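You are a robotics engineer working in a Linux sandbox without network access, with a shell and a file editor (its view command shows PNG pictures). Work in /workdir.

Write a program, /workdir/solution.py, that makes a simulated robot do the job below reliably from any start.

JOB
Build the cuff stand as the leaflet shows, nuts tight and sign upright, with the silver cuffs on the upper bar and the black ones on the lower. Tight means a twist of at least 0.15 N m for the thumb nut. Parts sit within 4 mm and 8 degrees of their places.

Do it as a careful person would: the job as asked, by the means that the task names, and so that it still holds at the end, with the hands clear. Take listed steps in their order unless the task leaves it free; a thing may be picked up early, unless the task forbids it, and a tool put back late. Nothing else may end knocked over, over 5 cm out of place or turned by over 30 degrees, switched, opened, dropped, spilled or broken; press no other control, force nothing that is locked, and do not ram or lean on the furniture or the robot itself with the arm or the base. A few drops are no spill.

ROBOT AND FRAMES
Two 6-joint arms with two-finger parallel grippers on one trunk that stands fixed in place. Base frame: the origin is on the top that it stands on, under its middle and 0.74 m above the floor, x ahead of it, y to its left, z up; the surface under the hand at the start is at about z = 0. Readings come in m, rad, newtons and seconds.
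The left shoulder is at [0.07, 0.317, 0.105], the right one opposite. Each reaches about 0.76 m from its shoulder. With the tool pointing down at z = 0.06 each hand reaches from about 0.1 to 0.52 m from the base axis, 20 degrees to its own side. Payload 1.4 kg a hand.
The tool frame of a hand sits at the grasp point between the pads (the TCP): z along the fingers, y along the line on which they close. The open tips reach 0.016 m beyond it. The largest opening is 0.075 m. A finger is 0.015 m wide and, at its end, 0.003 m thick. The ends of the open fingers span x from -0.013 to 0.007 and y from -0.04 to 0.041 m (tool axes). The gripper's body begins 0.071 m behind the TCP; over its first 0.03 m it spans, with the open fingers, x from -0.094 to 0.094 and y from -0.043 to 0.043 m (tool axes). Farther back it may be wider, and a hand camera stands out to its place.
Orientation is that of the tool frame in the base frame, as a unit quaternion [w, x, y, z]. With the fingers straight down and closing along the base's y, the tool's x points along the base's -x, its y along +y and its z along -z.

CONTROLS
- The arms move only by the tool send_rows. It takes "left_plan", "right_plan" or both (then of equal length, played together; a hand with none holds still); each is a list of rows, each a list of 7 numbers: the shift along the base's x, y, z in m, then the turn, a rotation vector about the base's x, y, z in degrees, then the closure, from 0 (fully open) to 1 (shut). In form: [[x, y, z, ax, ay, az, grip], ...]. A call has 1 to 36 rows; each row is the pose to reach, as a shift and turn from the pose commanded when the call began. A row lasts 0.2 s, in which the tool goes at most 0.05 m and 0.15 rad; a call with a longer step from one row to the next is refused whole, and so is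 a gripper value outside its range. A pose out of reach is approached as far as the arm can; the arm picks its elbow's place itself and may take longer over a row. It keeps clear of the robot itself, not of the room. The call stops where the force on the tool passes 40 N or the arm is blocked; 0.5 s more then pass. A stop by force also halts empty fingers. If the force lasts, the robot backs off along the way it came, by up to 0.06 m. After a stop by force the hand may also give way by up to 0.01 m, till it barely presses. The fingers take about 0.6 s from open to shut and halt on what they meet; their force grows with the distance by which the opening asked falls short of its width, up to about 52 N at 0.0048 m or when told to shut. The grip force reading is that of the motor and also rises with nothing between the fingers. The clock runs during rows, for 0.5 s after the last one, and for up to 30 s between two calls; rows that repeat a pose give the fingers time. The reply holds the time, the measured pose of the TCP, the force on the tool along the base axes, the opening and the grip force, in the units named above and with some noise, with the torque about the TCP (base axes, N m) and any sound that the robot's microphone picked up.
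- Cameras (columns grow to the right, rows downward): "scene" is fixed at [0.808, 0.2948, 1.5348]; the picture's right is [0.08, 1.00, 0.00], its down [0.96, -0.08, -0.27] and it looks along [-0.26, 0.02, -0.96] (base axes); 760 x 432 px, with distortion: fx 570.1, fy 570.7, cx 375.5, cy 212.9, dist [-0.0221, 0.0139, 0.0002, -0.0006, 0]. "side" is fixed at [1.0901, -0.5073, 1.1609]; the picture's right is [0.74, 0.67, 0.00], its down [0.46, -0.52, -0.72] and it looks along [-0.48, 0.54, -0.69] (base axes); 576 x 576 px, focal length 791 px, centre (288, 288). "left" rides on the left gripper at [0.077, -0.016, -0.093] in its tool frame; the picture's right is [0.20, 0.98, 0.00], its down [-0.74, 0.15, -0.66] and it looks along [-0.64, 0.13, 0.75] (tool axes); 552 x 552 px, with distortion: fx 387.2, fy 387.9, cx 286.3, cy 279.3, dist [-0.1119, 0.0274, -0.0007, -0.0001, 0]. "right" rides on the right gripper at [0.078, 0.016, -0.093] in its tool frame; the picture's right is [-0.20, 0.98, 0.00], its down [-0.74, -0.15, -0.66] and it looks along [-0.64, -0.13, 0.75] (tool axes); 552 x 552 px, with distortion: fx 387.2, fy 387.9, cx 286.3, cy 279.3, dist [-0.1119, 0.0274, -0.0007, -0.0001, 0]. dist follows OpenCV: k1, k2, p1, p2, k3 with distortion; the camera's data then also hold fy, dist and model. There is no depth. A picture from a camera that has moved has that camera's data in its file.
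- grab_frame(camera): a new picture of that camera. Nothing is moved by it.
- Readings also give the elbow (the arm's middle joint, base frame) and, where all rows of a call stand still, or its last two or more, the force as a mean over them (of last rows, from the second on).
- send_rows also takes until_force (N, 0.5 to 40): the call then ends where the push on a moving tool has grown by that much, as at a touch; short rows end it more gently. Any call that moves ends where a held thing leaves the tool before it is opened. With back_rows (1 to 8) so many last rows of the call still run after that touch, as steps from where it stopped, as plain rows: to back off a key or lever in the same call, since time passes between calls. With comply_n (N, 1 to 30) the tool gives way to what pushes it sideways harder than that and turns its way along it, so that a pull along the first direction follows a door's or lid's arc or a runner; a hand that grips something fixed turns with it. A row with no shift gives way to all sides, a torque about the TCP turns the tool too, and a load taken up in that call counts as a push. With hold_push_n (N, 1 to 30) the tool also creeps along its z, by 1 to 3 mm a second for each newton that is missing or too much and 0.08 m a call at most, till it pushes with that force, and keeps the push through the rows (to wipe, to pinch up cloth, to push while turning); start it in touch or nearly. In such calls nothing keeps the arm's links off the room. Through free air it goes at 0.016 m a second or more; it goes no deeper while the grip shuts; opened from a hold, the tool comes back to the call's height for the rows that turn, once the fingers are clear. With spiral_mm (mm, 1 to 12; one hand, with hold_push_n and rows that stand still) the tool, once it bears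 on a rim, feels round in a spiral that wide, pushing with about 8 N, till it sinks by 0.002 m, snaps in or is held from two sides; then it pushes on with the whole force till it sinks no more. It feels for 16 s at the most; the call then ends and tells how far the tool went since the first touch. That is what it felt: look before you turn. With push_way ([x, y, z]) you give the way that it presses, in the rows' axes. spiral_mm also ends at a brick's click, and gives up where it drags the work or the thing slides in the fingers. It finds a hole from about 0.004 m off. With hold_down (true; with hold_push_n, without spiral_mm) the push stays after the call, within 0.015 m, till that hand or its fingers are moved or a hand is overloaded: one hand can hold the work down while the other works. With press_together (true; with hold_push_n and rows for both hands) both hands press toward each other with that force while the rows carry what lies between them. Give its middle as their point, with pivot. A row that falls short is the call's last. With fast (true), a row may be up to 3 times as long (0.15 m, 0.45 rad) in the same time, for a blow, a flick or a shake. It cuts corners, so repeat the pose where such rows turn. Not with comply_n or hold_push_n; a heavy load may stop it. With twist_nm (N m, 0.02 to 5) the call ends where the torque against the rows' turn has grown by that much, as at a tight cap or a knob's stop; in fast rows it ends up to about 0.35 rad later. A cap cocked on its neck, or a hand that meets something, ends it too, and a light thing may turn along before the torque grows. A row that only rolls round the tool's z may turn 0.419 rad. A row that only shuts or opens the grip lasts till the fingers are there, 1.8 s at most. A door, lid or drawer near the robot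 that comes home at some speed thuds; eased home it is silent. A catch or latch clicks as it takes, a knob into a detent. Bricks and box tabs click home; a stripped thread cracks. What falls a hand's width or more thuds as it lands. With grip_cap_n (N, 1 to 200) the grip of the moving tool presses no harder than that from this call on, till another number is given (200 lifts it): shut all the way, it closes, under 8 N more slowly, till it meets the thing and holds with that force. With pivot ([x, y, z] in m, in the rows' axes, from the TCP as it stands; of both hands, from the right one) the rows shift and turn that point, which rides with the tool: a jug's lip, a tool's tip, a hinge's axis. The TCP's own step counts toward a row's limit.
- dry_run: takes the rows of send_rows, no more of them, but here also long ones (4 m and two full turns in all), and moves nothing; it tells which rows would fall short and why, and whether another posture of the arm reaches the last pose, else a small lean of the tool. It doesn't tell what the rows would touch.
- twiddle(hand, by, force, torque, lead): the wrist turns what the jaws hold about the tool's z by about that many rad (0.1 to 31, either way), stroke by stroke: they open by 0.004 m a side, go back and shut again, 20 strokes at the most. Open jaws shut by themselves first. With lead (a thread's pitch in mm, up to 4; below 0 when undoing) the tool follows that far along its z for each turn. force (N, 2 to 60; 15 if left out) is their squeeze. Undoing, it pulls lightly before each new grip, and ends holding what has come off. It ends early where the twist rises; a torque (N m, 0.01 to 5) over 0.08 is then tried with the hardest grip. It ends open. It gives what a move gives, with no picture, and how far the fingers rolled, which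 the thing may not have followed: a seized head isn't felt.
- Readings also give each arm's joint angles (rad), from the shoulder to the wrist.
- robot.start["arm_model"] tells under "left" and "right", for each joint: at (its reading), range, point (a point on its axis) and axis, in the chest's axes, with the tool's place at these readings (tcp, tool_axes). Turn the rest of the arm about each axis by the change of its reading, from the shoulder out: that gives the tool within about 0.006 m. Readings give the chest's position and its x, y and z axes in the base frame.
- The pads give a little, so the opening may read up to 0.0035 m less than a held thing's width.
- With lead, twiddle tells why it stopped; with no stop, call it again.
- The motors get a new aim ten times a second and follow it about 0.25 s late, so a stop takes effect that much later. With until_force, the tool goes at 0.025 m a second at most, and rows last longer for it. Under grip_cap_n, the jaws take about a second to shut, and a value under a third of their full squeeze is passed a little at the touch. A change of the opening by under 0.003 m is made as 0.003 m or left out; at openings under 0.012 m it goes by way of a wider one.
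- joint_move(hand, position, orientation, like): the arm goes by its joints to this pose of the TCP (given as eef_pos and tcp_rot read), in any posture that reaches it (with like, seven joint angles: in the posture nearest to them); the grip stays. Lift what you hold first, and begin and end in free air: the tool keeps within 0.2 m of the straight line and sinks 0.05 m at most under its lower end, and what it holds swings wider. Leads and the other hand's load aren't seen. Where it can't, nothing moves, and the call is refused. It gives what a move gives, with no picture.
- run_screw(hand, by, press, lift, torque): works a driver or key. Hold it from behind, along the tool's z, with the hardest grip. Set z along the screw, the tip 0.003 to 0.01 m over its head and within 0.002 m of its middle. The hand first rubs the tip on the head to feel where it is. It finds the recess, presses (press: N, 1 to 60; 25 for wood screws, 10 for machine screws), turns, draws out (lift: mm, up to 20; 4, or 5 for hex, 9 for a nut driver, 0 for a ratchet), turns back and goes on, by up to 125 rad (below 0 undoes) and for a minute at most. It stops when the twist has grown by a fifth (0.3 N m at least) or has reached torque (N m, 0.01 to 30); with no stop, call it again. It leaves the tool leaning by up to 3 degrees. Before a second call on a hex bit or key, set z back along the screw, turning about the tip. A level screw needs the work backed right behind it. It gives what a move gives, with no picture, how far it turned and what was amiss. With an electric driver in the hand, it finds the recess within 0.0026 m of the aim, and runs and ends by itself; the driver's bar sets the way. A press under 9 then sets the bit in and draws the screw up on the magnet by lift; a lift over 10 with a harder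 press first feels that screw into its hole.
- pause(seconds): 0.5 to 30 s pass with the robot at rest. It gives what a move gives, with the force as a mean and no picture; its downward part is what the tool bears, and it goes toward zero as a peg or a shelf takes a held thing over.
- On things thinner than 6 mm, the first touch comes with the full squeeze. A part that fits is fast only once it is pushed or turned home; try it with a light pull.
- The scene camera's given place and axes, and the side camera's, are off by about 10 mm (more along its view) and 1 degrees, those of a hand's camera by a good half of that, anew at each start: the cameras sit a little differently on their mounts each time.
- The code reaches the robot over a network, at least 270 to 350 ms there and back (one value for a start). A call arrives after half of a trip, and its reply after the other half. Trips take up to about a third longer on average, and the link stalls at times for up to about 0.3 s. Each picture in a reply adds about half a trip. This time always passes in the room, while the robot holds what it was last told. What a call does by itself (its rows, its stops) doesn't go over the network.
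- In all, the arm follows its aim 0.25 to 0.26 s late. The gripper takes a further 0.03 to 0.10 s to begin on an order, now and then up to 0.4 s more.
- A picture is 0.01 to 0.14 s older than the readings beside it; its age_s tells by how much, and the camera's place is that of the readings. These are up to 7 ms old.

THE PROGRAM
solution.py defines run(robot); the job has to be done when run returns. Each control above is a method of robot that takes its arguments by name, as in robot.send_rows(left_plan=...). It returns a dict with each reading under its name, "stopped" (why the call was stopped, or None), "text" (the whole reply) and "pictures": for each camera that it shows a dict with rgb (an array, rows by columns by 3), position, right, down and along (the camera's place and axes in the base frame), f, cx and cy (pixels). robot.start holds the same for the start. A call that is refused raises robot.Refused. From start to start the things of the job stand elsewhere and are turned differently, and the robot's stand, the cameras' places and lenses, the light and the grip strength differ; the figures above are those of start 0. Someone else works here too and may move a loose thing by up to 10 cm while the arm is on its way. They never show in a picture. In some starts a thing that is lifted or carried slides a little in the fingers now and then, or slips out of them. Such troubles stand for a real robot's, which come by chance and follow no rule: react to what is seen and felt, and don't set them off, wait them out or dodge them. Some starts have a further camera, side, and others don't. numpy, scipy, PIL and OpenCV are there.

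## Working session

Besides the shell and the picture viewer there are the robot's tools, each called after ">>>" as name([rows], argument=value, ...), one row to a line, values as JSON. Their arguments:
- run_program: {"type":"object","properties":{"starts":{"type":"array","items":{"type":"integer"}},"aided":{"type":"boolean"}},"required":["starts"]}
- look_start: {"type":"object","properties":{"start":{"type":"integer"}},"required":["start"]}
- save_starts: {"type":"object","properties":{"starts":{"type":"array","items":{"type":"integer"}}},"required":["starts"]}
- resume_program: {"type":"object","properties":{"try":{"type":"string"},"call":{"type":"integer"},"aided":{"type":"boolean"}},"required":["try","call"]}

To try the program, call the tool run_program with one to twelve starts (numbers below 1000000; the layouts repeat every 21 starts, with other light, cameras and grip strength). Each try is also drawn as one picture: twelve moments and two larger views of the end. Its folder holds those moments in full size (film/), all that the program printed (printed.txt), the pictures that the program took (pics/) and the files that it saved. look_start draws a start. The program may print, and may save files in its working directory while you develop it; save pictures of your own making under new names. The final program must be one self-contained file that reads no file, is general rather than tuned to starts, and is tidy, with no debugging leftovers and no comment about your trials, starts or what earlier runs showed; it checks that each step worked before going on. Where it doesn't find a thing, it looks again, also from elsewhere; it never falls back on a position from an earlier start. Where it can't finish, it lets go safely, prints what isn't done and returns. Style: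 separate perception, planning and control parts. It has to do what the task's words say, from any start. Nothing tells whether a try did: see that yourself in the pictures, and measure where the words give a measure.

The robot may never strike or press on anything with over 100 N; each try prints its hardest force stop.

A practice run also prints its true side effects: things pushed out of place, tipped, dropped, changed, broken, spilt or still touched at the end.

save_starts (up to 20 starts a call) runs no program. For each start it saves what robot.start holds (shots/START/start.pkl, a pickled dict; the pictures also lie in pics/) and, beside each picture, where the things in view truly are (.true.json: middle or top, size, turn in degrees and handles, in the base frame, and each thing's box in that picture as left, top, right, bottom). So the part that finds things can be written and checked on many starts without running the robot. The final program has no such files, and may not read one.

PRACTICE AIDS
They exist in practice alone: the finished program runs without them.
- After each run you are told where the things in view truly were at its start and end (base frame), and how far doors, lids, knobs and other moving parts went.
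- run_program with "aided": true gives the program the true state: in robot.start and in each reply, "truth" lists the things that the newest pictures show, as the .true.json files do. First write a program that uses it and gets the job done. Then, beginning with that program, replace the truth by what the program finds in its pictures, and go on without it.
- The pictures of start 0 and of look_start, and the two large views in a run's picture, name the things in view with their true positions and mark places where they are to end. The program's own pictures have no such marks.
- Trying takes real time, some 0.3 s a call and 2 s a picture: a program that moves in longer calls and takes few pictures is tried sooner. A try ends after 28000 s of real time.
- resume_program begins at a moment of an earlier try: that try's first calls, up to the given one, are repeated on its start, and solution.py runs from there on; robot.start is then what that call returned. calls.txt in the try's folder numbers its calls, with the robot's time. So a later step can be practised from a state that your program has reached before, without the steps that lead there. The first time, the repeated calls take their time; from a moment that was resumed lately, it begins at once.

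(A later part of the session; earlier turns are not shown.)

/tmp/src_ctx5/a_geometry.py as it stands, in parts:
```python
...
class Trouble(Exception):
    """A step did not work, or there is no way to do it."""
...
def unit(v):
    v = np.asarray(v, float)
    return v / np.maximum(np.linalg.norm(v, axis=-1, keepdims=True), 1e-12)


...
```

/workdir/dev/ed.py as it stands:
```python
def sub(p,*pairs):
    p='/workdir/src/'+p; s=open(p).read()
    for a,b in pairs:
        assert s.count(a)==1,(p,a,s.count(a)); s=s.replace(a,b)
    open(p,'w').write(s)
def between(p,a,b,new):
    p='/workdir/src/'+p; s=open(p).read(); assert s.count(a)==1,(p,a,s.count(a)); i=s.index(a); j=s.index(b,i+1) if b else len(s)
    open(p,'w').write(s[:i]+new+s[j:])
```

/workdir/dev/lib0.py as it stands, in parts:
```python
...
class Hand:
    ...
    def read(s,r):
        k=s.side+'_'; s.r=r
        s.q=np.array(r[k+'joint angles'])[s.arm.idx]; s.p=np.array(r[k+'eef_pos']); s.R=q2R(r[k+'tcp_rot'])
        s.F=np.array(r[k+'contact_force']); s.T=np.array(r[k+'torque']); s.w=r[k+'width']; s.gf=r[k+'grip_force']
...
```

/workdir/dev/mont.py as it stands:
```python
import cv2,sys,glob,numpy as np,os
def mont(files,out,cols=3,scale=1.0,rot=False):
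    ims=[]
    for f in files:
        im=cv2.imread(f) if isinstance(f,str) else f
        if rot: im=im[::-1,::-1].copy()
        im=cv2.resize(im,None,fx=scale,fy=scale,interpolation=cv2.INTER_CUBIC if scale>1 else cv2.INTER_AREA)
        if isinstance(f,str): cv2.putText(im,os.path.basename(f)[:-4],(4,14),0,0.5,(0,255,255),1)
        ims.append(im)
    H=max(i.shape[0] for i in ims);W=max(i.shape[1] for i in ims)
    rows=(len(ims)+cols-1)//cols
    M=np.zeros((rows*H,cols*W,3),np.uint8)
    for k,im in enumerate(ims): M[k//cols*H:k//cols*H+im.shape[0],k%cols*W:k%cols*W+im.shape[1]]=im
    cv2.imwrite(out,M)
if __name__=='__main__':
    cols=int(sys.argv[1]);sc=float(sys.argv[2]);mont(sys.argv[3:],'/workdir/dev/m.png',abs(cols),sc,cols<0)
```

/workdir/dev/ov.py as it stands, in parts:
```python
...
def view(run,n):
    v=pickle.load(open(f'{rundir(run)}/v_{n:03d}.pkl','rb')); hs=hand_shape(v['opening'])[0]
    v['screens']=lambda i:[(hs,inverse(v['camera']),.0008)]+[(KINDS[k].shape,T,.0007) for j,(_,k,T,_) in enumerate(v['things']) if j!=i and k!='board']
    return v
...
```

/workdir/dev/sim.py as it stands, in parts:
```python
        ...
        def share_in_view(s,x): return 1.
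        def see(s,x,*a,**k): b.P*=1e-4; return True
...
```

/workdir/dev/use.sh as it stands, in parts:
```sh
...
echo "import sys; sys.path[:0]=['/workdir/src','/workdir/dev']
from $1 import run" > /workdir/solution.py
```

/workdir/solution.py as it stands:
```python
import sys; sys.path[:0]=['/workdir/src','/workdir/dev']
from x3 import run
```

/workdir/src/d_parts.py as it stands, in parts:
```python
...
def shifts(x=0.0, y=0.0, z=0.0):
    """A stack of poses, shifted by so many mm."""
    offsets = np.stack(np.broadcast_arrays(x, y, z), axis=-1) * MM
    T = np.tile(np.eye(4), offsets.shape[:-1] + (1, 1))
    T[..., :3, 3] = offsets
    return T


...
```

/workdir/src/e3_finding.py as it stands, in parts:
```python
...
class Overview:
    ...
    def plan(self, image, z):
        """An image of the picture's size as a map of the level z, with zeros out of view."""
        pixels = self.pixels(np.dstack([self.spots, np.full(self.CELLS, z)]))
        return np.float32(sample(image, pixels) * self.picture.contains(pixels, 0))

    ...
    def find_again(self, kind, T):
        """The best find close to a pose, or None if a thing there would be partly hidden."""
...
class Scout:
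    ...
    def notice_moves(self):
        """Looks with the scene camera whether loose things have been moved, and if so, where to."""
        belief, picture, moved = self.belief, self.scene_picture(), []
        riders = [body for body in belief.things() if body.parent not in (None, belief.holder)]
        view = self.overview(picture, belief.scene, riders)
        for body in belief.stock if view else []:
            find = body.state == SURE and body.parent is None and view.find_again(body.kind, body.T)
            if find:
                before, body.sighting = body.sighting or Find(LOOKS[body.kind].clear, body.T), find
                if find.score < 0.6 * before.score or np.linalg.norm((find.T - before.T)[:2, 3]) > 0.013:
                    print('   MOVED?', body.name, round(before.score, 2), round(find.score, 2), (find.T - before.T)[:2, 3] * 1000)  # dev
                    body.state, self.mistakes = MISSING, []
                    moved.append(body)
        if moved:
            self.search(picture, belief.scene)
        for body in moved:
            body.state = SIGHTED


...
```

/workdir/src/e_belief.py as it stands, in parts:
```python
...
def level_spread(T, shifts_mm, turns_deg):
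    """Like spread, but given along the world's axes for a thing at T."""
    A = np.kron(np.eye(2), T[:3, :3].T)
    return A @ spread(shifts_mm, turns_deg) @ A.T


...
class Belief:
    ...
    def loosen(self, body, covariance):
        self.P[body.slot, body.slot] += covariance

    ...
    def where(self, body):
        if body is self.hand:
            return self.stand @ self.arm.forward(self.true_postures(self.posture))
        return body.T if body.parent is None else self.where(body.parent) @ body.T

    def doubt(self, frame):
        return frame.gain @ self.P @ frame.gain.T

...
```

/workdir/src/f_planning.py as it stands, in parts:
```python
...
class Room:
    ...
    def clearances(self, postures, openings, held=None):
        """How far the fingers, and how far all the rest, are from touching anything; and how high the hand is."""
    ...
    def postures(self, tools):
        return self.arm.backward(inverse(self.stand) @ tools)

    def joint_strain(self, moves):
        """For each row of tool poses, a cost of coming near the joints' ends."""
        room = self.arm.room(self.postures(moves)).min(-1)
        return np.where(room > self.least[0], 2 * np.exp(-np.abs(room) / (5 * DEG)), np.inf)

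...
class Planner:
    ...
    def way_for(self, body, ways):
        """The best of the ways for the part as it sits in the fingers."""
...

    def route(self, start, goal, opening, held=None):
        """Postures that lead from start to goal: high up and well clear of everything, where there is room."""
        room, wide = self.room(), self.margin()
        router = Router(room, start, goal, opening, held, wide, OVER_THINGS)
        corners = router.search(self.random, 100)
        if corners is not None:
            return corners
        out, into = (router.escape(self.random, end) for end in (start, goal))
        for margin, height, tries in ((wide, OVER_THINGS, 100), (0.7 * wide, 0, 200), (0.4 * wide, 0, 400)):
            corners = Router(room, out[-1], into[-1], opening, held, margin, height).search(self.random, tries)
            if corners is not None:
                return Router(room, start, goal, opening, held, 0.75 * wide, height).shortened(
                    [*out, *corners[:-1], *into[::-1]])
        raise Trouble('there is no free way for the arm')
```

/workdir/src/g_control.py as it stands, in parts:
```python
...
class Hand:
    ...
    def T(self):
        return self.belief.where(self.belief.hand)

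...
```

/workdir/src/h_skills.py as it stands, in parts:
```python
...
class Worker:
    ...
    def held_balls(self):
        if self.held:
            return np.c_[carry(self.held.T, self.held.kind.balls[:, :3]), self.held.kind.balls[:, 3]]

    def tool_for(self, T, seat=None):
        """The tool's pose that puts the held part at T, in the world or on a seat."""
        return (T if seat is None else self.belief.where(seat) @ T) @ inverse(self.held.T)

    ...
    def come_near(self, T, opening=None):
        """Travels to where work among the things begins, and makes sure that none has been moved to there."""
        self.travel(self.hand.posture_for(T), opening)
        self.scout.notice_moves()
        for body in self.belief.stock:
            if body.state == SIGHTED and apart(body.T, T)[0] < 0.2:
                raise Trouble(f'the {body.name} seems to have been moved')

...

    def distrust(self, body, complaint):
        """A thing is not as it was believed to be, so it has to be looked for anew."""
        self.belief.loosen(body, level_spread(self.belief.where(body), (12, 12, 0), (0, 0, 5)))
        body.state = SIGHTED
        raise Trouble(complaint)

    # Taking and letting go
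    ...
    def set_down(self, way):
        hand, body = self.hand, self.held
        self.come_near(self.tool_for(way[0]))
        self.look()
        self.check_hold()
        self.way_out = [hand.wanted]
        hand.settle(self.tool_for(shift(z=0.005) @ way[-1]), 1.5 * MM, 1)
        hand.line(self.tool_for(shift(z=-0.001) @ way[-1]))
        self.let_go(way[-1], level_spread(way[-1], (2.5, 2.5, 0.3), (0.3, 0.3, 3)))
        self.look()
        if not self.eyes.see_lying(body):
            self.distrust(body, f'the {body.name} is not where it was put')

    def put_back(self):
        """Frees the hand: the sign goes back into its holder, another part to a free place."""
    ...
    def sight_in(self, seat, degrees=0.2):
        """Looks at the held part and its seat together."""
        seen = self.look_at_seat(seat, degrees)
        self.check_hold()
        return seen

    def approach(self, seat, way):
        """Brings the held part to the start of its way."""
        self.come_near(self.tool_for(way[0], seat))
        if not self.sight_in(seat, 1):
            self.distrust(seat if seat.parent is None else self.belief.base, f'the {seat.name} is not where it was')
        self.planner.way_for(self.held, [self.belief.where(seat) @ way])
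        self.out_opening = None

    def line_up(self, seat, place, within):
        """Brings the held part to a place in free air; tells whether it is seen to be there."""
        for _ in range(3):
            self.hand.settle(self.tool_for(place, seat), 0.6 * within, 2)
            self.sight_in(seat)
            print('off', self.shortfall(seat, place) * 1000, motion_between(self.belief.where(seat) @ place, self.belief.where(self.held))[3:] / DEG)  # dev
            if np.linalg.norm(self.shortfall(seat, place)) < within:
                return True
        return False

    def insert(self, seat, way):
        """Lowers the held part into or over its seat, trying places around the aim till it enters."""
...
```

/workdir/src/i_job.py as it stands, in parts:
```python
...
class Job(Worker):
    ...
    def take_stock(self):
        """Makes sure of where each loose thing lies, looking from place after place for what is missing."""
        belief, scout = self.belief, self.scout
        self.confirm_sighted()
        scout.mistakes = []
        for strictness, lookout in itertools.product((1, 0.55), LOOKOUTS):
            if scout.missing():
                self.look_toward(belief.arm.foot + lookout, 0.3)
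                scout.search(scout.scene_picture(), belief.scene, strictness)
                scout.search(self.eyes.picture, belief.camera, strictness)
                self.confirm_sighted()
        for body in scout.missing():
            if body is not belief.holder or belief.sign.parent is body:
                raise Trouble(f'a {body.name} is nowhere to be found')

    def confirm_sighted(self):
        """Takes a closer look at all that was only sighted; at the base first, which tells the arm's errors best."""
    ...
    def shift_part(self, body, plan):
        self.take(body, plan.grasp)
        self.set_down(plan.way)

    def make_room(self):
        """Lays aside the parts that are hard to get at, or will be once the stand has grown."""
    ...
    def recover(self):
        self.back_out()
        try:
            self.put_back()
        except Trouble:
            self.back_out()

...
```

```bash
cd /workdir
grep -n "STEP lower bar" -A60 runs/035_start22/log.txt | cut -c1-230 | head -80
```

```text
443:==== STEP lower bar
444-direct 1.0944228358893362
445-     > 29 rows t 518.5 trail [-1.6 -1.8  0.5] [ 0.3 -0.5  0.6 -0.6  0.   0.6] F [2.6, 1.0, 1.6] T [-0.04, 0.04, -0.03] w 0.0664 0.0
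446-    PIC 238
447-      see fingers None share 0.97 n 150 off [ 0.  -0.  -0.1  0.   0.   0. ] 
448-      see bar True share 0.91 n 268 off [ 0.8 -0.6 -0.1  0.1  0.1 -0. ] sd [1.1 1.1 0.6 0.3 0.3 0.3]
449-     > 4 rows t 522.7 trail [-0.6 -0.5  0.5] [ 0.  -0.4  0.4 -0.3 -0.2 -0.3] F [0.2, 0.9, 1.9] T [0.01, 0.03, -0.04] w 0.0664 0.1
450-     > 4 rows t 524.3 trail [-1.2 -1.1  0.8] [ 0.1 -0.4  0.4 -0.2 -0.3 -0.3] F [1.6, -0.2, 1.4] T [-0.02, 0.04, -0.02] w 0.0664 0.1
451-     > 2 rows t 525.7 trail [-1.3 -1.1  0.2] [ 0.3 -0.3  0.4 -0.3  0.1  0.1] F [1.8, 0.1, 2.9] T [0.01, 0.08, -0.01] w 0.0458 54.0
452-     > 5 rows t 527.5 trail [-0.4 -0.3 -1.6] [ 0.1  0.1  0.2 -0.2  0.   0. ] F [0.0, -0.6, -3.9] T [-0.07, -0.02, 0.0] w 0.0458 54.2
453-    PIC 243
454-      see bar True share 0.91 n 221 off [ 0.1  0.1 -0.   0.3  0.1  0. ] sd [1.  0.5 0.7 1.  0.6 1. ]
455-     > 21 rows t 534.1 trail [ 0.1 -0.6  1.2] [ 0.3 -0.4  0.1 -0.2  0.3 -0.1] F [-4.8, -1.9, -4.7] T [0.09, -0.06, -0.03] w 0.0458 54.2
456-    PIC 246
457-      see short post False share 0.00 n 0 off [0. 0. 0. 0. 0. 0.] sd [1.  1.  0.5 1.  1.  1.3]
458-      see bar True share 0.91 n 220 off [-0.   0.   0.1  0.1  0.   0. ] sd [0.6 0.3 0.4 0.6 0.5 0.6]
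459-lower bar: the short post is not where it was
460-Traceback (most recent call last):
461-  File "/workdir/src/i_job.py", line 213, in attempt
462-    action()
463-    ~~~~~~^^
464-  File "/workdir/src/i_job.py", line 178, in fit
465-    self.put_on(step)
466-    ~~~~~~~~~~~^^^^^^
467-  File "/workdir/src/i_job.py", line 132, in put_on
468-    (self.slide_on if isinstance(step.kind, Cuff) else self.insert)(seat, way)
469-    ~~~~~~~~~~~~~~~~~~~~~~~~~~~~~~~~~~~~~~~~~~~~~~~~~~~~~~~~~~~~~~~^^^^^^^^^^^
470-  File "/workdir/src/h_skills.py", line 281, in insert
471-    self.approach(seat, way)
472-    ~~~~~~~~~~~~~^^^^^^^^^^^
473-  File "/workdir/src/h_skills.py", line 262, in approach
474-    self.distrust(seat if seat.parent is None else self.belief.base, f'the {seat.name} is not where it was')
475-    ~~~~~~~~~~~~~^^^^^^^^^^^^^^^^^^^^^^^^^^^^^^^^^^^^^^^^^^^^^^^^^^^^^^^^^^^^^^^^^^^^^^^^^^^^^^^^^^^^^^^^^^^
476-  File "/workdir/src/h_skills.py", line 98, in distrust
477-    raise Trouble(complaint)
478-a_geometry.Trouble: the short post is not where it was
479-     > 1 rows t 537.3 trail [ 0.3 -0.5  1.2] [ 0.4 -0.3  0.  -0.2  0.5  0.1] F [-3.0, -2.2, -4.3] T [0.05, -0.02, 0.01] w 0.0458 53.9
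480-     > 18 rows t 542.0 trail [ 1.2 -0.9  1.1] [ 0.1  0.  -0.2 -0.1 -0.  -0.3] F [-0.2, -0.6, 0.8] T [0.01, -0.02, -0.02] w 0.0458 54.1
481-    PIC 250
482-      see bar True share 0.89 n 221 off [ 0.   0.   0.  -0.1  0.   0. ] sd [0.5 0.2 0.4 0.5 0.5 0.5]
483-     > 4 rows t 545.7 trail [-0.4  0.   0.7] [ 0.1 -0.  -0.2  0.3  0.1 -0.2] F [0.9, -1.6, 0.8] T [0.05, 0.01, -0.02] w 0.0458 53.9
484-     > 3 rows t 547.1 trail [-0.9 -0.4  1. ] [ 0.1 -0.2 -0.   0.3 -0.1 -0.1] F [2.1, 0.2, 1.4] T [-0.01, 0.05, -0.03] w 0.0458 54.2
485-     > 2 rows t 548.3 trail [-0.9  0.2  0.1] [ 0.1 -0.1  0.   0.2  0.1 -0.2] F [1.5, -1.5, 0.0] T [-0.01, 0.06, -0.02] w 0.0548 0.1
486-     > 5 rows t 550.2 trail [ 0.5  0.4 -1.1] [ 0.1  0.2  0.  -0.2  0.5  0.2] F [-0.6, -0.9, -2.5] T [-0.01, -0.05, 0.06] w 0.0548 0.0
487-    PIC 255
488-      see fingers None share 0.92 n 107 off [-0.1 -0.   0.   0.   0.   0. ] 
489-      see bar True share 0.86 n 264 off [-0.4 -0.8  0.2  0.   0.1 -0.2] sd [2.8 2.9 0.6 0.3 0.3 3. ]
490-     > 23 rows t 557.5 trail [-1.3  0.7 -0.4] [-0.1 -0.   0.1  0.2  0.2  0.2] F [0.5, -0.3, -1.1] T [0.01, -0.02, 0.03] w 0.0548 0.1
491-    PIC 257
492-      see fingers None share 0.95 n 107 off [-0. -0.  0.  0.  0. -0.] 
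493-      see base True share 0.91 n 305 off [ 0.7 -0.3 -0.1 -0.   0.1 -0. ] sd [12.  12.   0.6  0.1  0.1  5. ]
494-direct 1.0833104500657333
495-     > 21 rows t 564.5 trail [-2.1  0.2  0.7] [ 0.2 -0.5  0.3  0.1  0.3  0.4] F [2.3, -0.8, 2.3] T [0.07, 0.05, 0.04] w 0.0658 0.1
496-    PIC 260
497-      see fingers None share 0.97 n 150 off [-0.  -0.  -0.1 -0.   0.   0. ] 
498-      see bar True share 0.89 n 268 off [-0.8  2.   0.1  0.2  0.  -0.3] sd [1.1 1.  0.6 0.3 0.2 0.2]
499-     > 4 rows t 568.6 trail [-1.9 -1.1  0.8] [ 0.3 -0.3  0.1  0.3  0.1  0.1] F [1.8, 0.1, 0.8] T [-0.04, 0.02, 0.01] w 0.0658 0.1
500-     > 2 rows t 569.8 trail [-1.8 -0.2 -0.4] [ 0.2 -0.2  0.3  0.   0.2  0.2] F [-2.6, 0.6, -0.4] T [0.02, 0.02, -0.01] w 0.0658 0.1
501-     > 4 rows t 571.4 trail [-0.1  0.8  1.3] [-0.1 -0.1 -0.2  0.4 -0.1 -0.4] F [1.5, 1.0, 1.6] T [0.0, 0.03, -0.04] w 0.0658 0.0
502-     > 2 rows t 573.3 trail [-0.2  0.8  0.8] [-0.2 -0.1 -0.1  0.3 -0.2 -0.1] F [-0.4, 0.7, 3.7] T [0.07, 0.03, 0.03] w 0.0458 53.9
503-     > 5 rows t 575.1 trail [ 1.3 -0.6 -0.6] [-0.   0.4 -0.3 -0.  -0.1 -0.2] F [0.3, 0.6, -5.3] T [-0.04, -0.05, 0.0] w 0.0458 54.2
```

```bash
cd /workdir && cat src/b_arm.py | sed -n 1,163p | cut -c1-140 | grep -n "def \|^[A-Z_]* =" ; grep -n "def \|^class \|^[A-Z_, ]* =" src/a_geometry.py; sed -n 1,20p src/a_geometry.py
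```

```text
8:CAMERA_MOUNT = pose((0.0776, -0.0162, -0.0935), Rotation.from_matrix(
10:FULL_OPENING = 0.075
16:    def __init__(self, model, chest):
33:    def chain(self, q):
39:        def pitched(angle):
56:    def forward(self, q):
59:    def backward(self, T):
79:    def weight_torques(self, q, load):
90:    def room(self, q):
96:    def link_balls(self, q):
105:    def own_gap(self, q):
113:FINGER_SECTIONS = [(15.4, -6, 2.8), (0, -16.7, 5.0), (-13, -28.5, 7.6), (-34, -48, 16), (-47, -68, 21),
115:FINGER_FRONT = 7.3
116:FINGER_OUTLINE = [(7.54, 19.77, -42.93), (7.15, 7.57, -12.83), (7.0, 2.78, 15.02), (6.45, -0.06, 14.21),
120:def hand_shape(opening):
124:        def place(x, y, z):
137:def finger_balls():
148:def palm_balls():
157:HAND_BALLS = np.vstack([PALM_BALLS, np.array([(0, y, z, 8) for y in (-35, 0, 35) for z in (8, -25)]) * MM])
158:FOOT = prism(12, [(0, 149), (135, 149)])
161:def opened_fingers(openings):
10:MM = 0.001
11:DEG = np.pi / 180
12:X, Y, Z = np.eye(3)
15:class Trouble(Exception):
23:def unit(v):
28:def wrap(angle, period=2 * np.pi):
32:def pose(at=(0, 0, 0), axes=None):
33:    T = np.eye(4)
40:def shift(x=0.0, y=0.0, z=0.0):
44:def turn(axis, angle):
48:def inverse(T):
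52:def carry(T, points):
59:def rotation_vector(R):
67:def nudged(T, motion):
71:def motion_between(A, B):
73:    D = inverse(A) @ B
77:def blend(A, B, share):
81:def apart(A, B):
87:def heading(v):
91:def lean(T):
96:def spread(shifts, turns):
101:class Solid:
104:    def __init__(self, corners, round_about=None):
119:    def distance(self, points):
129:    def blocks(self, points, eye, margin):
139:def box(xs, ys, zs, rounding=0.0):
150:def prism(sides, levels, axis=2):
158:def outline(corners, normal, closed=True):
165:def rectangle(x, y, width, depth, z, up=1):
170:def circle(diameter, z, up=1):
175:class Shape:
179:    def __init__(self, solids, marks=(), spacing=2.0, edges=None, bare=False, swell=0.15):
194:    def distance(self, points):
197:    def blocks(self, points, eye, margin):
206:    def seen_from(self, eye):
217:class Ring(Shape):
221:    def __init__(self, length, width, bore, gap):
229:    def seen_from(self, eye):
import functools
import itertools
from collections import namedtuple

import cv2
import numpy as np
from scipy.spatial import ConvexHull
from scipy.spatial.transform import Rotation

MM = 0.001
DEG = np.pi / 180
X, Y, Z = np.eye(3)


class Trouble(Exception):
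    """A step did not work, or there is no way to do it."""


# ----------------------------------------------------------------------------------------------
# Geometry: poses are 4 x 4 matrices, small motions are (shift, rotation vector) in a pose's axes
```

```bash
cd /workdir && cat > /tmp/e1.py <<'E'
import sys; sys.path.insert(0,'/workdir/dev')
from ed import *
sub('f_planning.py',("""    def route(self, start, goal, opening, held=None):""",
'''    def beside(self, T, held):
        """A free pose to the side of T, from which the camera sees what the held part hides at T; else T itself."""
        room, across, best = self.room(), unit(T[:3, 1] * [1, 1, 0]), (0.005, T)
        for aside, lift in itertools.product((0.055, -0.055, 0.045), (0, 0.012)):
            line = shifts(*np.outer(aside * across + lift * Z, np.linspace(1, 0, 5)) / MM) @ T
            if np.isfinite(room.joint_strain(line[None])[0]):
                gaps = np.minimum(*room.clearances(room.postures(line), np.full(5, self.belief.opening), held)[:2])
                if gaps.min() > 0.003 and min(gaps[0], 0.02) > best[0]:
                    best = min(gaps[0], 0.02), line[0]
        return best[1]

    def route(self, start, goal, opening, held=None):'''))
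between('h_skills.py','    def approach(self, seat, way):','    def line_up(',
'''    def approach(self, seat, way):
        """Brings the held part to the start of its way. A bar halts beside it first, as it hides its post from there."""
        belief, start = self.belief, self.tool_for(way[0], seat)
        self.come_near(self.planner.beside(start, self.held_balls()) if self.held.kind is BAR else start)
        if not self.sight_in(seat, 1) and (self.eyes.share_in_view(seat) > 0.15 or not self.eyes.see(belief.base)):
            self.distrust(seat if seat.parent is None else belief.base, f'the {seat.name} is not where it was')
        self.planner.way_for(self.held, [belief.where(seat) @ way])
        self.out_opening = None
        if self.held.kind is BAR:
            self.hand.line(self.tool_for(way[0], seat))

''')
sub('h_skills.py',('''    def distrust(self, body, complaint):
        """A thing is not as it was believed to be, so it has to be looked for anew."""
        self.belief.loosen(body, level_spread(self.belief.where(body), (12, 12, 0), (0, 0, 5)))
        body.state = SIGHTED
        raise Trouble(complaint)
''','''    def doubt(self, body):
        """A thing may not be as it was believed to be, so it has to be looked at anew."""
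        self.belief.loosen(body, level_spread(self.belief.where(body), (12, 12, 0), (0, 0, 5)))
        body.state = SIGHTED

    def distrust(self, body, complaint):
        self.doubt(body)
        raise Trouble(complaint)
'''),('''            self.distrust(body, f'the {body.name} is not where it was put')

    def put_back''','''            self.doubt(body)

    def put_back'''))
sub('i_job.py',('''        self.set_down(plan.way)
''','''        self.set_down(plan.way)
        self.confirm_sighted()
'''),('''        try:
            self.put_back()
''','''        try:
            self.confirm_sighted()
            self.put_back()
'''))
sub('e3_finding.py',("find = body.state == SURE and body.parent is None and view.find_again(body.kind, body.T)",
"""loose = body.state == SURE and body.parent is None and body is not belief.holder
            find = loose and view.find_again(body.kind, body.T)"""))
E
python3 /tmp/e1.py && cat > dev/build.py <<'E'
"""concatenates src/ into solution.py (or the file named), dropping lines tagged # dev"""
import re,sys
ORDER='a_geometry b_arm d_parts c_vision e_belief e2_eyes e3_finding f_planning g_control h_skills i_job'.split()
parts=[open('/workdir/src/_head.txt').read().strip('\n')]
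for m in ORDER:
    L=[l for l in open('/workdir/src/%s.py'%m).read().split('\n') if not l.rstrip().endswith('# dev')]
    parts.append('\n'.join(L).strip('\n'))
s=parts[0]+'\n'+'\n\n\n'.join(parts[1:])+'\n'
s=re.sub(r'\n{4,}','\n\n\n',s)
out=sys.argv[1] if len(sys.argv)>1 else '/workdir/solution.py'
open(out,'w').write(s); compile(s,out,'exec'); print(out,len(s.split('\n')),'lines; longest',max(map(len,s.split('\n'))))
E
cat > src/_head.txt <<'E'
"""Builds the cuff stand with the left arm, in the leaflet's order.

Perception finds the parts in the scene picture, sharpens their poses with the hand camera, and learns the arm's errors
on the way. Planning picks grasps, places and routes. Control sends the rows and checks what each move has done.
"""
E
python3 dev/build.py /tmp/sol.py && python3 -c "
import sys; sys.path.insert(0,'/tmp'); import sol" && grep -n "CHECKPOINT" runs/035_start22/log.txt runs/035_start23/log.txt | cut -c1-120; (time python3 dev/sim.py 1 2) 2>&1 | tail -8
```

```text
/tmp/sol.py 2589 lines; longest 125
runs/035_start22/log.txt:131:== CHECKPOINT finding the parts call 30 t 87.2 cpu 48
runs/035_start22/log.txt:154:== CHECKPOINT placing the base call 45 t 133.4 cpu 65
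runs/035_start22/log.txt:228:== CHECKPOINT making room call 98 t 251.7 cpu 96
runs/035_start22/log.txt:265:== CHECKPOINT sign call 120 t 292.3 cpu 103
runs/035_start22/log.txt:346:== CHECKPOINT short post call 170 t 390.9 cpu 122
runs/035_start22/log.txt:442:== CHECKPOINT tall post call 235 t 511.3 cpu 147
runs/035_start23/log.txt:99:== CHECKPOINT finding the parts call 22 t 70.4 cpu 40
runs/035_start23/log.txt:123:== CHECKPOINT placing the base call 38 t 112.0 cpu 57
runs/035_start23/log.txt:126:== CHECKPOINT making room call 39 t 114.3 cpu 58
runs/035_start23/log.txt:166:== CHECKPOINT sign call 63 t 158.4 cpu 64
runs/035_start23/log.txt:251:== CHECKPOINT short post call 115 t 257.8 cpu 84
runs/035_start23/log.txt:322:== CHECKPOINT tall post call 161 t 341.4 cpu 100
1 OK | r 0.31 brg 15 rel 56 921s cpu 50s | carry 9.7 aside nut inf 2.7 aside silver cuff inf 5.2 aside silver cuff inf 5.0 @sign 0.5 @short_post inf /4.3 1.9 @tall_post inf /4.6 2.5 @lower_bar 1.0 @upper_bar 3.5 @lower_nut 1.2 @upper_nut 1.7 @first_silver_cuff 1.2 @second_silver_cuff 1.3 @first_black_cuff 0.9 @second_black_cuff 3.5 
2 OK | r 0.29 brg -7 rel 48 912s cpu 46s | carry 5.6 @sign 0.4 @short_post inf /2.2 0.9 @tall_post inf /2.9 1.1 @lower_bar 1.0 @upper_bar inf /3.1 2.8 @lower_nut 0.8 @upper_nut 1.1 @first_silver_cuff 1.5 @second_silver_cuff 0.9 @first_black_cuff inf /1.5 0.6 @second_black_cuff inf /1.4 0.8 

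real	1m36.672s
user	1m35.766s
sys	0m0.870s
```

>>> run_program(starts=[43,44], aided=true)

```text
start 43: the program ran to its end; ended at 974 s after 433 calls; force stops 0; side effects: none; picture: runs/036_start43/film.png
truly, at the start (base frame, m): stand base middle [0.345, 0.4, 0.022], turned 90.0 degrees; short post middle [0.36, 0.629, 0.019], turned -72.0 degrees; velvet bar middle [0.211, 0.303, 0.027], turned -89.0 degrees; black polish cuff middle [0.525, 0.229, 0.04], turned 14.0 degrees; black polish cuff middle [0.279, 0.044, 0.04], turned 94.0 degrees; tall post middle [0.29, 0.671, 0.019], turned -19.0 degrees; velvet bar middle [0.39, 0.13, 0.032], turned 90.0 degrees; silver cuff middle [0.428, 0.781, 0.04], turned -44.0 degrees; silver cuff middle [0.526, 0.774, 0.04], turned -141.0 degrees; cream sign middle [0.5, 0.47, 0.037], turned 90.0 degrees; thumb nut middle [0.464, 0.307, 0.015], turned -63.0 degrees; thumb nut middle [0.557, 0.135, 0.015], turned -125.0 degrees; boxed cuff middle [0.285, -0.295, 0.034], turned 180.0 degrees; green work board middle [0.405, 0.4, 0.005], turned 90.0 degrees; boxed cuff middle [0.285, -0.39, 0.034], turned 180.0 degrees; sign holder middle [0.5, 0.47, 0.016], turned 90.0 degrees
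truly, at the end (base frame, m): stand base middle [0.363, 0.385, 0.022], turned -28.0 degrees; short post middle [0.353, 0.365, 0.084], turned -29.0 degrees; velvet bar middle [0.387, 0.431, 0.203], turned 154.0 degrees; black polish cuff middle [0.525, 0.229, 0.04], turned 14.0 degrees; black polish cuff middle [0.279, 0.044, 0.04], turned 94.0 degrees; tall post middle [0.387, 0.431, 0.126], turned -27.0 degrees; velvet bar middle [0.353, 0.365, 0.118], turned 148.0 degrees; silver cuff middle [0.302, 0.264, 0.04], turned -70.0 degrees; silver cuff middle [0.483, 0.135, 0.04], turned 91.0 degrees; cream sign middle [0.335, 0.328, 0.048], turned -28.0 degrees; thumb nut middle [0.353, 0.365, 0.147], turned -7.0 degrees; thumb nut middle [0.557, 0.135, 0.015], turned -125.0 degrees; boxed cuff middle [0.285, -0.295, 0.034], turned 180.0 degrees; boxed cuff middle [0.285, -0.39, 0.034], turned 180.0 degrees
FAILED at upper nut troubles 8 False

start 44: the program ran to its end; ended at 1351 s after 599 calls; force stops 0; side effects: none; picture: runs/036_start44/film.png
truly, at the start (base frame, m): stand base middle [0.286, 0.338, 0.022], turned -72.0 degrees; short post middle [0.31, 0.579, 0.019], turned -71.0 degrees; velvet bar middle [0.19, 0.071, 0.032], turned 114.0 degrees; black polish cuff middle [0.524, -0.009, 0.04], turned -178.0 degrees; black polish cuff middle [0.521, 0.297, 0.04], turned 128.0 degrees; tall post middle [0.24, 0.621, 0.019], turned -13.0 degrees; velvet bar middle [0.342, -0.022, 0.032], turned 115.0 degrees; silver cuff middle [0.452, 0.633, 0.04], turned -101.0 degrees; silver cuff middle [0.377, 0.744, 0.04], turned -114.0 degrees; cream sign middle [0.45, 0.42, 0.037], turned 90.0 degrees; thumb nut middle [0.498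, 0.498, 0.015], turned -150.0 degrees; thumb nut middle [0.52, 0.101, 0.015], turned 131.0 degrees; cuff stand leaflet middle [0.036, 0.616, 0.133], turned 93.0 degrees; boxed cuff middle [0.235, -0.345, 0.034], turned 180.0 degrees; boxed cuff middle [0.235, -0.44, 0.034], turned 180.0 degrees; green work board middle [0.355, 0.35, 0.005], turned 90.0 degrees
truly, at the end (base frame, m): stand base middle [0.355, 0.253, 0.022], turned -51.0 degrees; short post middle [0.338, 0.239, 0.084], turned 40.0 degrees; velvet bar middle [0.395, 0.286, 0.203], turned -53.0 degrees; black polish cuff middle [0.304, 0.281, 0.113], turned 129.0 degrees; black polish cuff middle [0.373, 0.195, 0.113], turned 129.0 degrees; tall post middle [0.395, 0.286, 0.126], turned -53.0 degrees; velvet bar middle [0.338, 0.239, 0.118], turned 129.0 degrees; silver cuff middle [0.429, 0.241, 0.198], turned 127.0 degrees; silver cuff middle [0.363, 0.329, 0.198], turned 127.0 degrees; cream sign middle [0.306, 0.214, 0.048], turned -51.0 degrees; thumb nut middle [0.338, 0.239, 0.147], turned -118.0 degrees; thumb nut middle [0.395, 0.286, 0.232], turned 95.0 degrees; boxed cuff middle [0.235, -0.345, 0.034], turned 180.0 degrees; boxed cuff middle [0.235, -0.44, 0.034], turned 180.0 degrees; sign holder middle [0.45, 0.42, 0.016], turned 90.0 degrees; green work board middle [0.355, 0.35, 0.005], turned 90.0 degrees
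DONE troubles 2 True
```

```bash
cd /workdir; grep -n "^a_geometry.Trouble\|==== STEP\|END\|SURVEY" runs/036_start43/log.txt | cut -c1-400; grep -n "^a_geometry.Trouble\|==== STEP\|END\|SURVEY" runs/036_start44/log.txt | cut -c1-600; cat dev/tr.sh
```

```text
1:==== STEP finding the parts
117:SURVEY board [-2 -3  0] 0 | sign [-2 -3  0] 0 | base [-2 -2  0] 0 | bar [-3 -3  0] 0 | bar [-2 -3  2] 1 | tall [-1  0  0] 0 | short [-2 -2  0] 0 | black [-3 -2  0] 2 | black [-6 -2  0] 4 | silver [ 2 -1  0] 1 | silver [-1 -4  0] 1 | holder [-2 -3  0] 0 | nut [-4 -2  0] 5 | nut [-2 -2  0] 3
120:==== STEP placing the base
144:==== STEP making room
200:a_geometry.Trouble: the arm was stopped (stopped in row 5 (left hand): the held thing left the tool; the commanded pose is now the measured one)
266:==== STEP sign
315:==== STEP short post
377:==== STEP tall post
484:==== STEP lower bar
533:==== STEP upper bar
587:==== STEP lower nut
621:a_geometry.Trouble: the arm was stopped (stopped in row 5 (left hand): the held thing left the tool; the commanded pose is now the measured one)
774:==== STEP upper nut
802:a_geometry.Trouble: the nut is not where it was
834:a_geometry.Trouble: the nut is not where it was
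866:a_geometry.Trouble: the nut is not where it was
898:a_geometry.Trouble: the nut is not where it was
930:a_geometry.Trouble: the nut is not where it was
962:a_geometry.Trouble: the nut is not where it was
968:END FAILED at upper nut False sign(2.0 -0.3 0.0|0 0) lbar(0.6 -0.2 -0.0|-4 0) ubar(-0.4 -0.1 0.0|2 0) lnut(0.6 -0.2 -0.1|0 0) !unut(0.6 -74.3 -85.1|0 0) !S(-53.1 -187.4 -158.0|-42 0) !S(58.9 -187.4 -158.0|-42 0) !B(160.3 -39.5 -73.0|42 0) !B(272.3 -39.5 -73.0|42 0)
1:==== STEP finding the parts
95:SURVEY board [-14   2   0] 0 | sign [-12   1   0] 0 | base [-10   1   0] 0 | bar [-9  1  0] 0 | bar [-10   0   0] 1 | tall [-12   0   0] 0 | short [-12  -1   0] 0 | black [-14   9   0] 4 | black [-13   1   0] 2 | silver [-15  -3   0] 0 | silver [-14  -2   0] 1 | holder [-12   1   0] 0 | nut [-11   3   0] 4 | nut [-14   0   0] 0
98:==== STEP placing the base
123:==== STEP making room
126:==== STEP sign
164:==== STEP short post
232:==== STEP tall post
286:a_geometry.Trouble: the tall post is not where it was
329:==== STEP lower bar
376:==== STEP upper bar
450:==== STEP lower nut
647:==== STEP upper nut
788:==== STEP first silver cuff
857:==== STEP second silver cuff
922:a_geometry.Trouble: the silver cuff does not show in the fingers
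987:==== STEP first black cuff
1064:==== STEP second black cuff
1120:==== STEP last check
1181:END DONE True sign(-0.5 0.6 0.0|0 0) lbar(0.2 0.2 -0.0|0 0) ubar(-0.5 -0.1 0.0|-2 0) lnut(0.2 0.2 -0.1|0 0) unut(-0.5 -0.1 -0.1|0 0) S(-0.1 -2.0 0.0|-2 1) S(2.0 2.1 0.0|-2 2) B(0.4 -0.3 0.0|0 7) B(2.1 0.2 0.0|0 6)
#!/bin/bash
# dev/tr.sh run_start pattern nlines [occurrence]: the log lines before a trouble
f=$(ls -d /workdir/runs/0*${1%_*}_start${1#*_})/log.txt
grep -v "^  File\|^    [a-z~(]\|see fingers\|^Traceback\|^a_geo\|^      *[~^]" $f | awk -v p="$2" -v n=$3 -v o=${4:-1} '{L[NR]=$0} $0~p{c++; if(c==o){for(i=NR-n;i<=NR;i++)print L[i]; exit}}' | sed -E 's/ +/ /g; s/None share/sh/; s/share/sh/; s/; the commanded pose.*//; s/trail //' | cut -c1-${W:-190}
```

```bash
cd /workdir && dev/tr.sh 36_43 "left the tool" 12 2; echo; dev/tr.sh 36_43 "left the tool" 10 4;  echo; sed -n 622,650p runs/036_start43/log.txt | cut -c1-150; echo; dev/tr.sh 36_43 "nut is not where" 14 1;echo; dev/tr.sh 36_43 "nut is not where" 14 2
```

```text
 PIC 63
 see base True sh 0.99 n 110 off [ 0.1 0.1 0.2 0. -0.1 0.1] sd [1. 0.7 0.7 0.2 0.2 0.2]
 see nut True sh 0.92 n 100 off [-0.6 -0.5 1. -0.2 0. 0.4] sd [4.6 4. 0.6 0.3 0.3 3. ]
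aside silver cuff inf 6.180226186570551
 > 28 rows t 178.3 [-0.3 -2.1 0.9] [ 0.1 -0.6 0.9 -0.5 0.1 0.2] F [-7.9, -7.0, -0.7] T [0.0, -0.05, -0.06] w 0.0748 0.1
 PIC 66
 see silver cuff True sh 0.72 n 254 off [-3.4 0.8 1.6 0.1 -0.2 0.8] sd [2.6 1.8 1.4 0.3 0.3 1.6]
 > 4 rows t 182.4 [ 1.7 -0.6 2. ] [ 0.2 -0.2 0.1 -0.4 0.1 -0. ] F [-8.1, -8.3, 0.1] T [0.01, -0.07, -0.01] w 0.0748 0.1
 > 2 rows t 183.6 [ 0.2 -1.1 -0.7] [ 0.1 -0.2 0.5 -0.4 0.1 0. ] F [1.5, 0.7, 1.8] T [0.0, 0.01, 0.0] w 0.0748 0.0
 > 4 rows t 185.3 [-0.3 0.2 1.9] [ 0. -0.2 -0.1 0.1 0.2 0.1] F [-7.6, -7.5, -0.7] T [0.02, -0.06, 0.01] w 0.0748 0.1
 > 2 rows t 187.0 [-0.1 1.2 1.7] [-0.1 -0.2 0.3 -0.5 -0. 0. ] F [4.8, 4.8, 2.5] T [-0.11, 0.08, 0.0] w 0.0653 25.8
 > 5 rows t 189.7 [1.5 1.8 0.1] [-0. 0.6 -1. 0.1 -0. 0.1] F [-4.2, -4.8, -2.4] T [0.01, -0.04, 0.0] w 0.0451 0.1 stopped in row 5 (left hand): the held thing left the tool
making room: the arm was stopped (stopped in row 5 (left hand): the held thing left the tool

direct 0.9210363576300116
 > 26 rows t 641.7 [-0.4 -0.2 -0.1] [-0.2 -0.2 0.1 -0.1 -0.5 -0.1] F [0.4, 0.6, 2.1] T [-0.04, 0.02, -0.02] w 0.0381 0.1
 PIC 308
 see base True sh 0.89 n 186 off [ 0.5 -0.4 0.2 0.1 0.1 -0.1] sd [0.8 0.6 0.8 0.2 0.2 0.1]
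 see nut True sh 0.95 n 102 off [-0.3 -0.1 -0.3 0. -0.2 0.1] sd [0.6 0.5 0.5 0.3 0.3 2.6]
 > 4 rows t 645.6 [-0.5 0.4 1.4] [-0.1 -0.4 -0. 0.3 -0.2 0.3] F [-0.7, -0.6, 2.5] T [0.02, 0.01, 0.02] w 0.0381 0.1
 > 2 rows t 646.9 [-0.5 0.6 -1.2] [-0.1 0.1 0.1 -0.1 -0.2 -0.4] F [-2.0, 1.0, 1.6] T [0.0, 0.0, 0.01] w 0.0381 0.1
 > 4 rows t 648.5 [-0.6 1.2 -0.1] [ 0.1 -0. 0.1 0.1 0.3 -0.1] F [-1.5, -1.0, 2.9] T [0.06, -0.02, 0.07] w 0.0381 0.0
 > 2 rows t 650.4 [-0.9 0.6 -0.8] [0.2 0.2 0. 0.2 0.3 0.2] F [-0.1, -0.4, 0.0] T [-0.01, -0.04, 0.01] w 0.0221 26.3
 > 5 rows t 652.3 [ 0.3 -0. -0.6] [ 0.1 0.3 -0.1 0. 0.3 -0. ] F [-0.9, -0.4, -2.6] T [-0.02, -0.06, -0.01] w 0.0097 0.1 stopped in row 5 (left hand): the held thing left the tool
lower nut: the arm was stopped (stopped in row 5 (left hand): the held thing left the tool

     > 1 rows t 653.3 trail [ 0.8 -0.5  0.9] [-0.   0.  -0.2  0.   0.   0. ] F [-1.0, 1.8, -1.9] T [-0.01, -0.04, -0.01] w 0.0 36.1
     > 3 rows t 654.8 trail [-0.1 -1.  -0.3] [ 0.4  0.3 -0.1  0.1  0.4  0.3] F [1.4, -0.8, 1.7] T [0.03, 0.0, -0.02] w 0.0381 0.0
     > 21 rows t 659.9 trail [0.4 0.6 2.3] [-0.1 -0.4 -0.1  0.1  0.1  0.1] F [-1.4, 0.0, 0.0] T [0.0, -0.1, 0.06] w 0.0381 0.1
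    PIC 317
      see fingers None share 0.95 n 107 off [-0.1 -0.   0.  -0.  -0.   0. ] 
      find nut 0.82 [0.3  0.17] 0
     > 5 rows t 663.1 trail [ 0.9 -0.6  0.5] [ 0.2 -0.  -0.1 -0.1  0.3 -0.1] F [-3.7, 3.0, -2.0] T [0.03, -0.05, -0.01] w 0.0381 0.1
    PIC 320
      see fingers None share 0.98 n 107 off [-0.1 -0.   0.   0.  -0.   0. ] 
      see base True share 0.91 n 112 off [-0.2 -0.4 -0.5 -0.1  0.   0.1] sd [1.  0.7 0.6 0.1 0.2 0.2]
      see nut True share 0.90 n 102 off [ 1.1 -2.3  0.5 -0.1 -0.   0. ] sd [4.4 4.3 0.5 0.3 0.3 0.3]
direct 1.045433418006129
     > 19 rows t 670.9 trail [-1.2 -0.1  1.3] [ 0.1  0.1 -0.5  0.8 -0.3 -0.3] F [-1.3, 0.0, 2.7] T [0.01, 0.08, -0.02] w 0.0381 0.0
    PIC 323
      see fingers None share 0.89 n 107 off [-0. -0.  0. -0. -0.  0.] 
      see nut True share 0.95 n 102 off [-0.2  0.5  0.1  0.  -0.1  0. ] sd [0.7 0.8 0.6 0.3 0.3 0.3]
     > 4 rows t 674.8 trail [0.4 1.1 1.7] [-0.2 -0.4 -0.1  0.3  0.1 -0. ] F [-0.6, 0.0, 1.8] T [0.06, -0.02, 0.06] w 0.0381 0.1
     > 2 rows t 676.0 trail [-0.   0.1  0.5] [ 0.1  0.1 -0.1  0.2  0.2  0.1] F [0.5, -0.1, 2.2] T [0.06, 0.0, 0.02] w 0.0381 0.0
     > 4 rows t 677.7 trail [-0.9 -0.5  0.2] [ 0.3 -0.  -0.   0.3  0.3  0.4] F [-1.3, -0.8, 3.0] T [0.03, 0.02, 0.06] w 0.0381 0.2
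     > 2 rows t 679.5 trail [-0.9 -0.5 -0.6] [ 0.4  0.3 -0.1  0.3  0.3  0.4] F [-3.3, 2.5, 0.5] T [-0.03, 0.0, 0.01] w 0.023 25.5
     > 5 rows t 681.4 trail [-0.4 -1.6 -1.6] [ 0.4  0.6 -0.2  0.1  0.2  0.2] F [0.5, 0.7, -3.8] T [-0.02, -0.06, 0.02] w 0.023 25.5
    PIC 329
      see nut True share 0.99 n 71 off [-0.   0.1 -0.1  0.  -0.   0. ] sd [0.9 0.5 0.8 0.9 0.6 1. ]
     > 16 rows t 686.5 trail [-1.8 -1.7 -0.4] [ 0.3 -0.4  0.4  0.1 -0.2 -0. ] F [3.0, -1.9, 2.4] T [-0.03, -0.01, -0.02] w 0.023 26.2
    PIC 332
      see bar True share 0.90 n 320 off [-0.2 -0.2 -0.1  0.1  0.3  0.3] sd [1.7 1.6 0.6 1.1 1.  1.4]
      see short post False share 0.52 n 44 off [ 0.  -0.1 -0.5  0.3 -0.2  0.2] sd [0.6 0.6 0.4 0.6 0.4 1.5]
      see nut True share 0.88 n 71 off [ 0.1  0.  -0.  -0.1 -0.1  0. ] sd [0.7 0.4 0.4 0.7 0.5 0.9]
     > 3 rows t 690.4 trail [-1.2 -1.2 -0.1] [ 0.1  0.  -0.2  0.5 -0.3  0. ] F [-0.1, 0.7, 1.6] T [-0.07, 0.07, -0.05] w 0.023 25.9

STROKE 18 [ -0.17 0. 112.06] 0.11209999999999999 [0.09 0.1 0.12 0.08 0.06 0.06 0.1 0.06 0.1 0.11 0.07 0.06 0.05 0.11 0.07 0.08 0.12 0.21]
 > 2 rows t 901.7 [-0.9 0.2 -0.8] [-0. -0.2 0.4 -0.2 0. -0.3] F [-2.0, 1.0, -0.3] T [0.01, 0.02, -0.01] w 0.0351 0.1
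 > 2 rows t 903.1 [-0.8 0.3 -0.8] [-0.1 -0.1 0.2 -0. -0. 0.1] F [-0.5, 0.5, -0.1] T [0.0, 0.04, 0.0] w 0.0224 54.1
 > 3 rows t 904.6 [-0.5 0.6 -0.7] [-0.1 0.4 -0.3 0.6 0.1 1. ] F [5.5, -1.3, 4.1] T [-0.06, 0.17, 0.18] w 0.0224 54.4
 > 3 rows t 906.0 [-0.9 0.2 -0.7] [ 0. 0.2 -0.1 0.7 0.1 2.1] F [5.0, -1.0, 2.8] T [-0.07, 0.15, 0.4] w 0.0224 54.3
 > 14 rows t 910.1 [-0.8 0.3 -0.8] [-0. -0.1 0.3 -0.1 0.1 0.1] F [-2.3, -2.0, -1.2] T [0.0, 0.05, 0.07] w 0.0346 0.0
 > 4 rows t 911.8 [ 0.4 1. -1.4] [-0.2 -0. 0.4 -0.5 0. 0. ] F [0.2, -1.1, -2.2] T [-0.01, -0.05, 0.05] w 0.0346 0.0
 > 1 rows t 912.9 [ 0.4 1. -1.4] [-0.2 -0. 0.4 -0.5 0. 0. ] F [0.6, 0.2, -2.1] T [-0.02, -0.04, 0.05] w 0.0346 0.1
== CHECKPOINT lower nut call 401 t 912.9 cpu 181
==== STEP upper nut
direct 2.062397939300833
 > 20 rows t 917.8 [-0.8 -0.3 1.6] [ 0.1 -0.4 0.3 -0.2 -0. -0.3] F [0.2, -0.3, 2.0] T [0.0, 0.1, -0.04] w 0.0375 0.1
 PIC 404
 see nut False sh 0.00 n 0 off [0. 0. 0. 0. 0. 0.] sd [1.5 1.6 0.9 0.3 0.3 0.3]
upper nut: the nut is not where it was

== CHECKPOINT lower nut call 401 t 912.9 cpu 181
==== STEP upper nut
direct 2.062397939300833
 > 20 rows t 917.8 [-0.8 -0.3 1.6] [ 0.1 -0.4 0.3 -0.2 -0. -0.3] F [0.2, -0.3, 2.0] T [0.0, 0.1, -0.04] w 0.0375 0.1
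 PIC 404
 see nut False sh 0.00 n 0 off [0. 0. 0. 0. 0. 0.] sd [1.5 1.6 0.9 0.3 0.3 0.3]
upper nut: the nut is not where it was
 > 10 rows t 922.1 [0.1 0.6 0.9] [ 0.1 -0.3 0.3 -0.3 0.5 0.3] F [-7.8, 1.0, -2.6] T [0.0, -0.05, 0.06] w 0.0375 0.0
 PIC 406
 see nut True sh 0.93 n 90 off [-0.4 1.4 0.3 -0.1 -0.1 0.2] sd [12.1 12.1 0.8 0.3 0.3 5. ]
direct 2.1102245273202085
 > 13 rows t 926.8 [-0. 1. 1.3] [-0.2 -0.2 -0. 0.1 -0.4 -0.5] F [-5.2, 2.8, 0.5] T [-0.04, 0.0, -0.1] w 0.0375 0.1
 PIC 409
 see nut False sh 0.00 n 0 off [0. 0. 0. 0. 0. 0.] sd [1.4 1.4 0.8 0.3 0.3 4.2]
upper nut: the nut is not where it was
```

```bash
cd /workdir && python3 dev/ov.py 36_43 3 0.7 404 406 409
```

```text
(no output)
```

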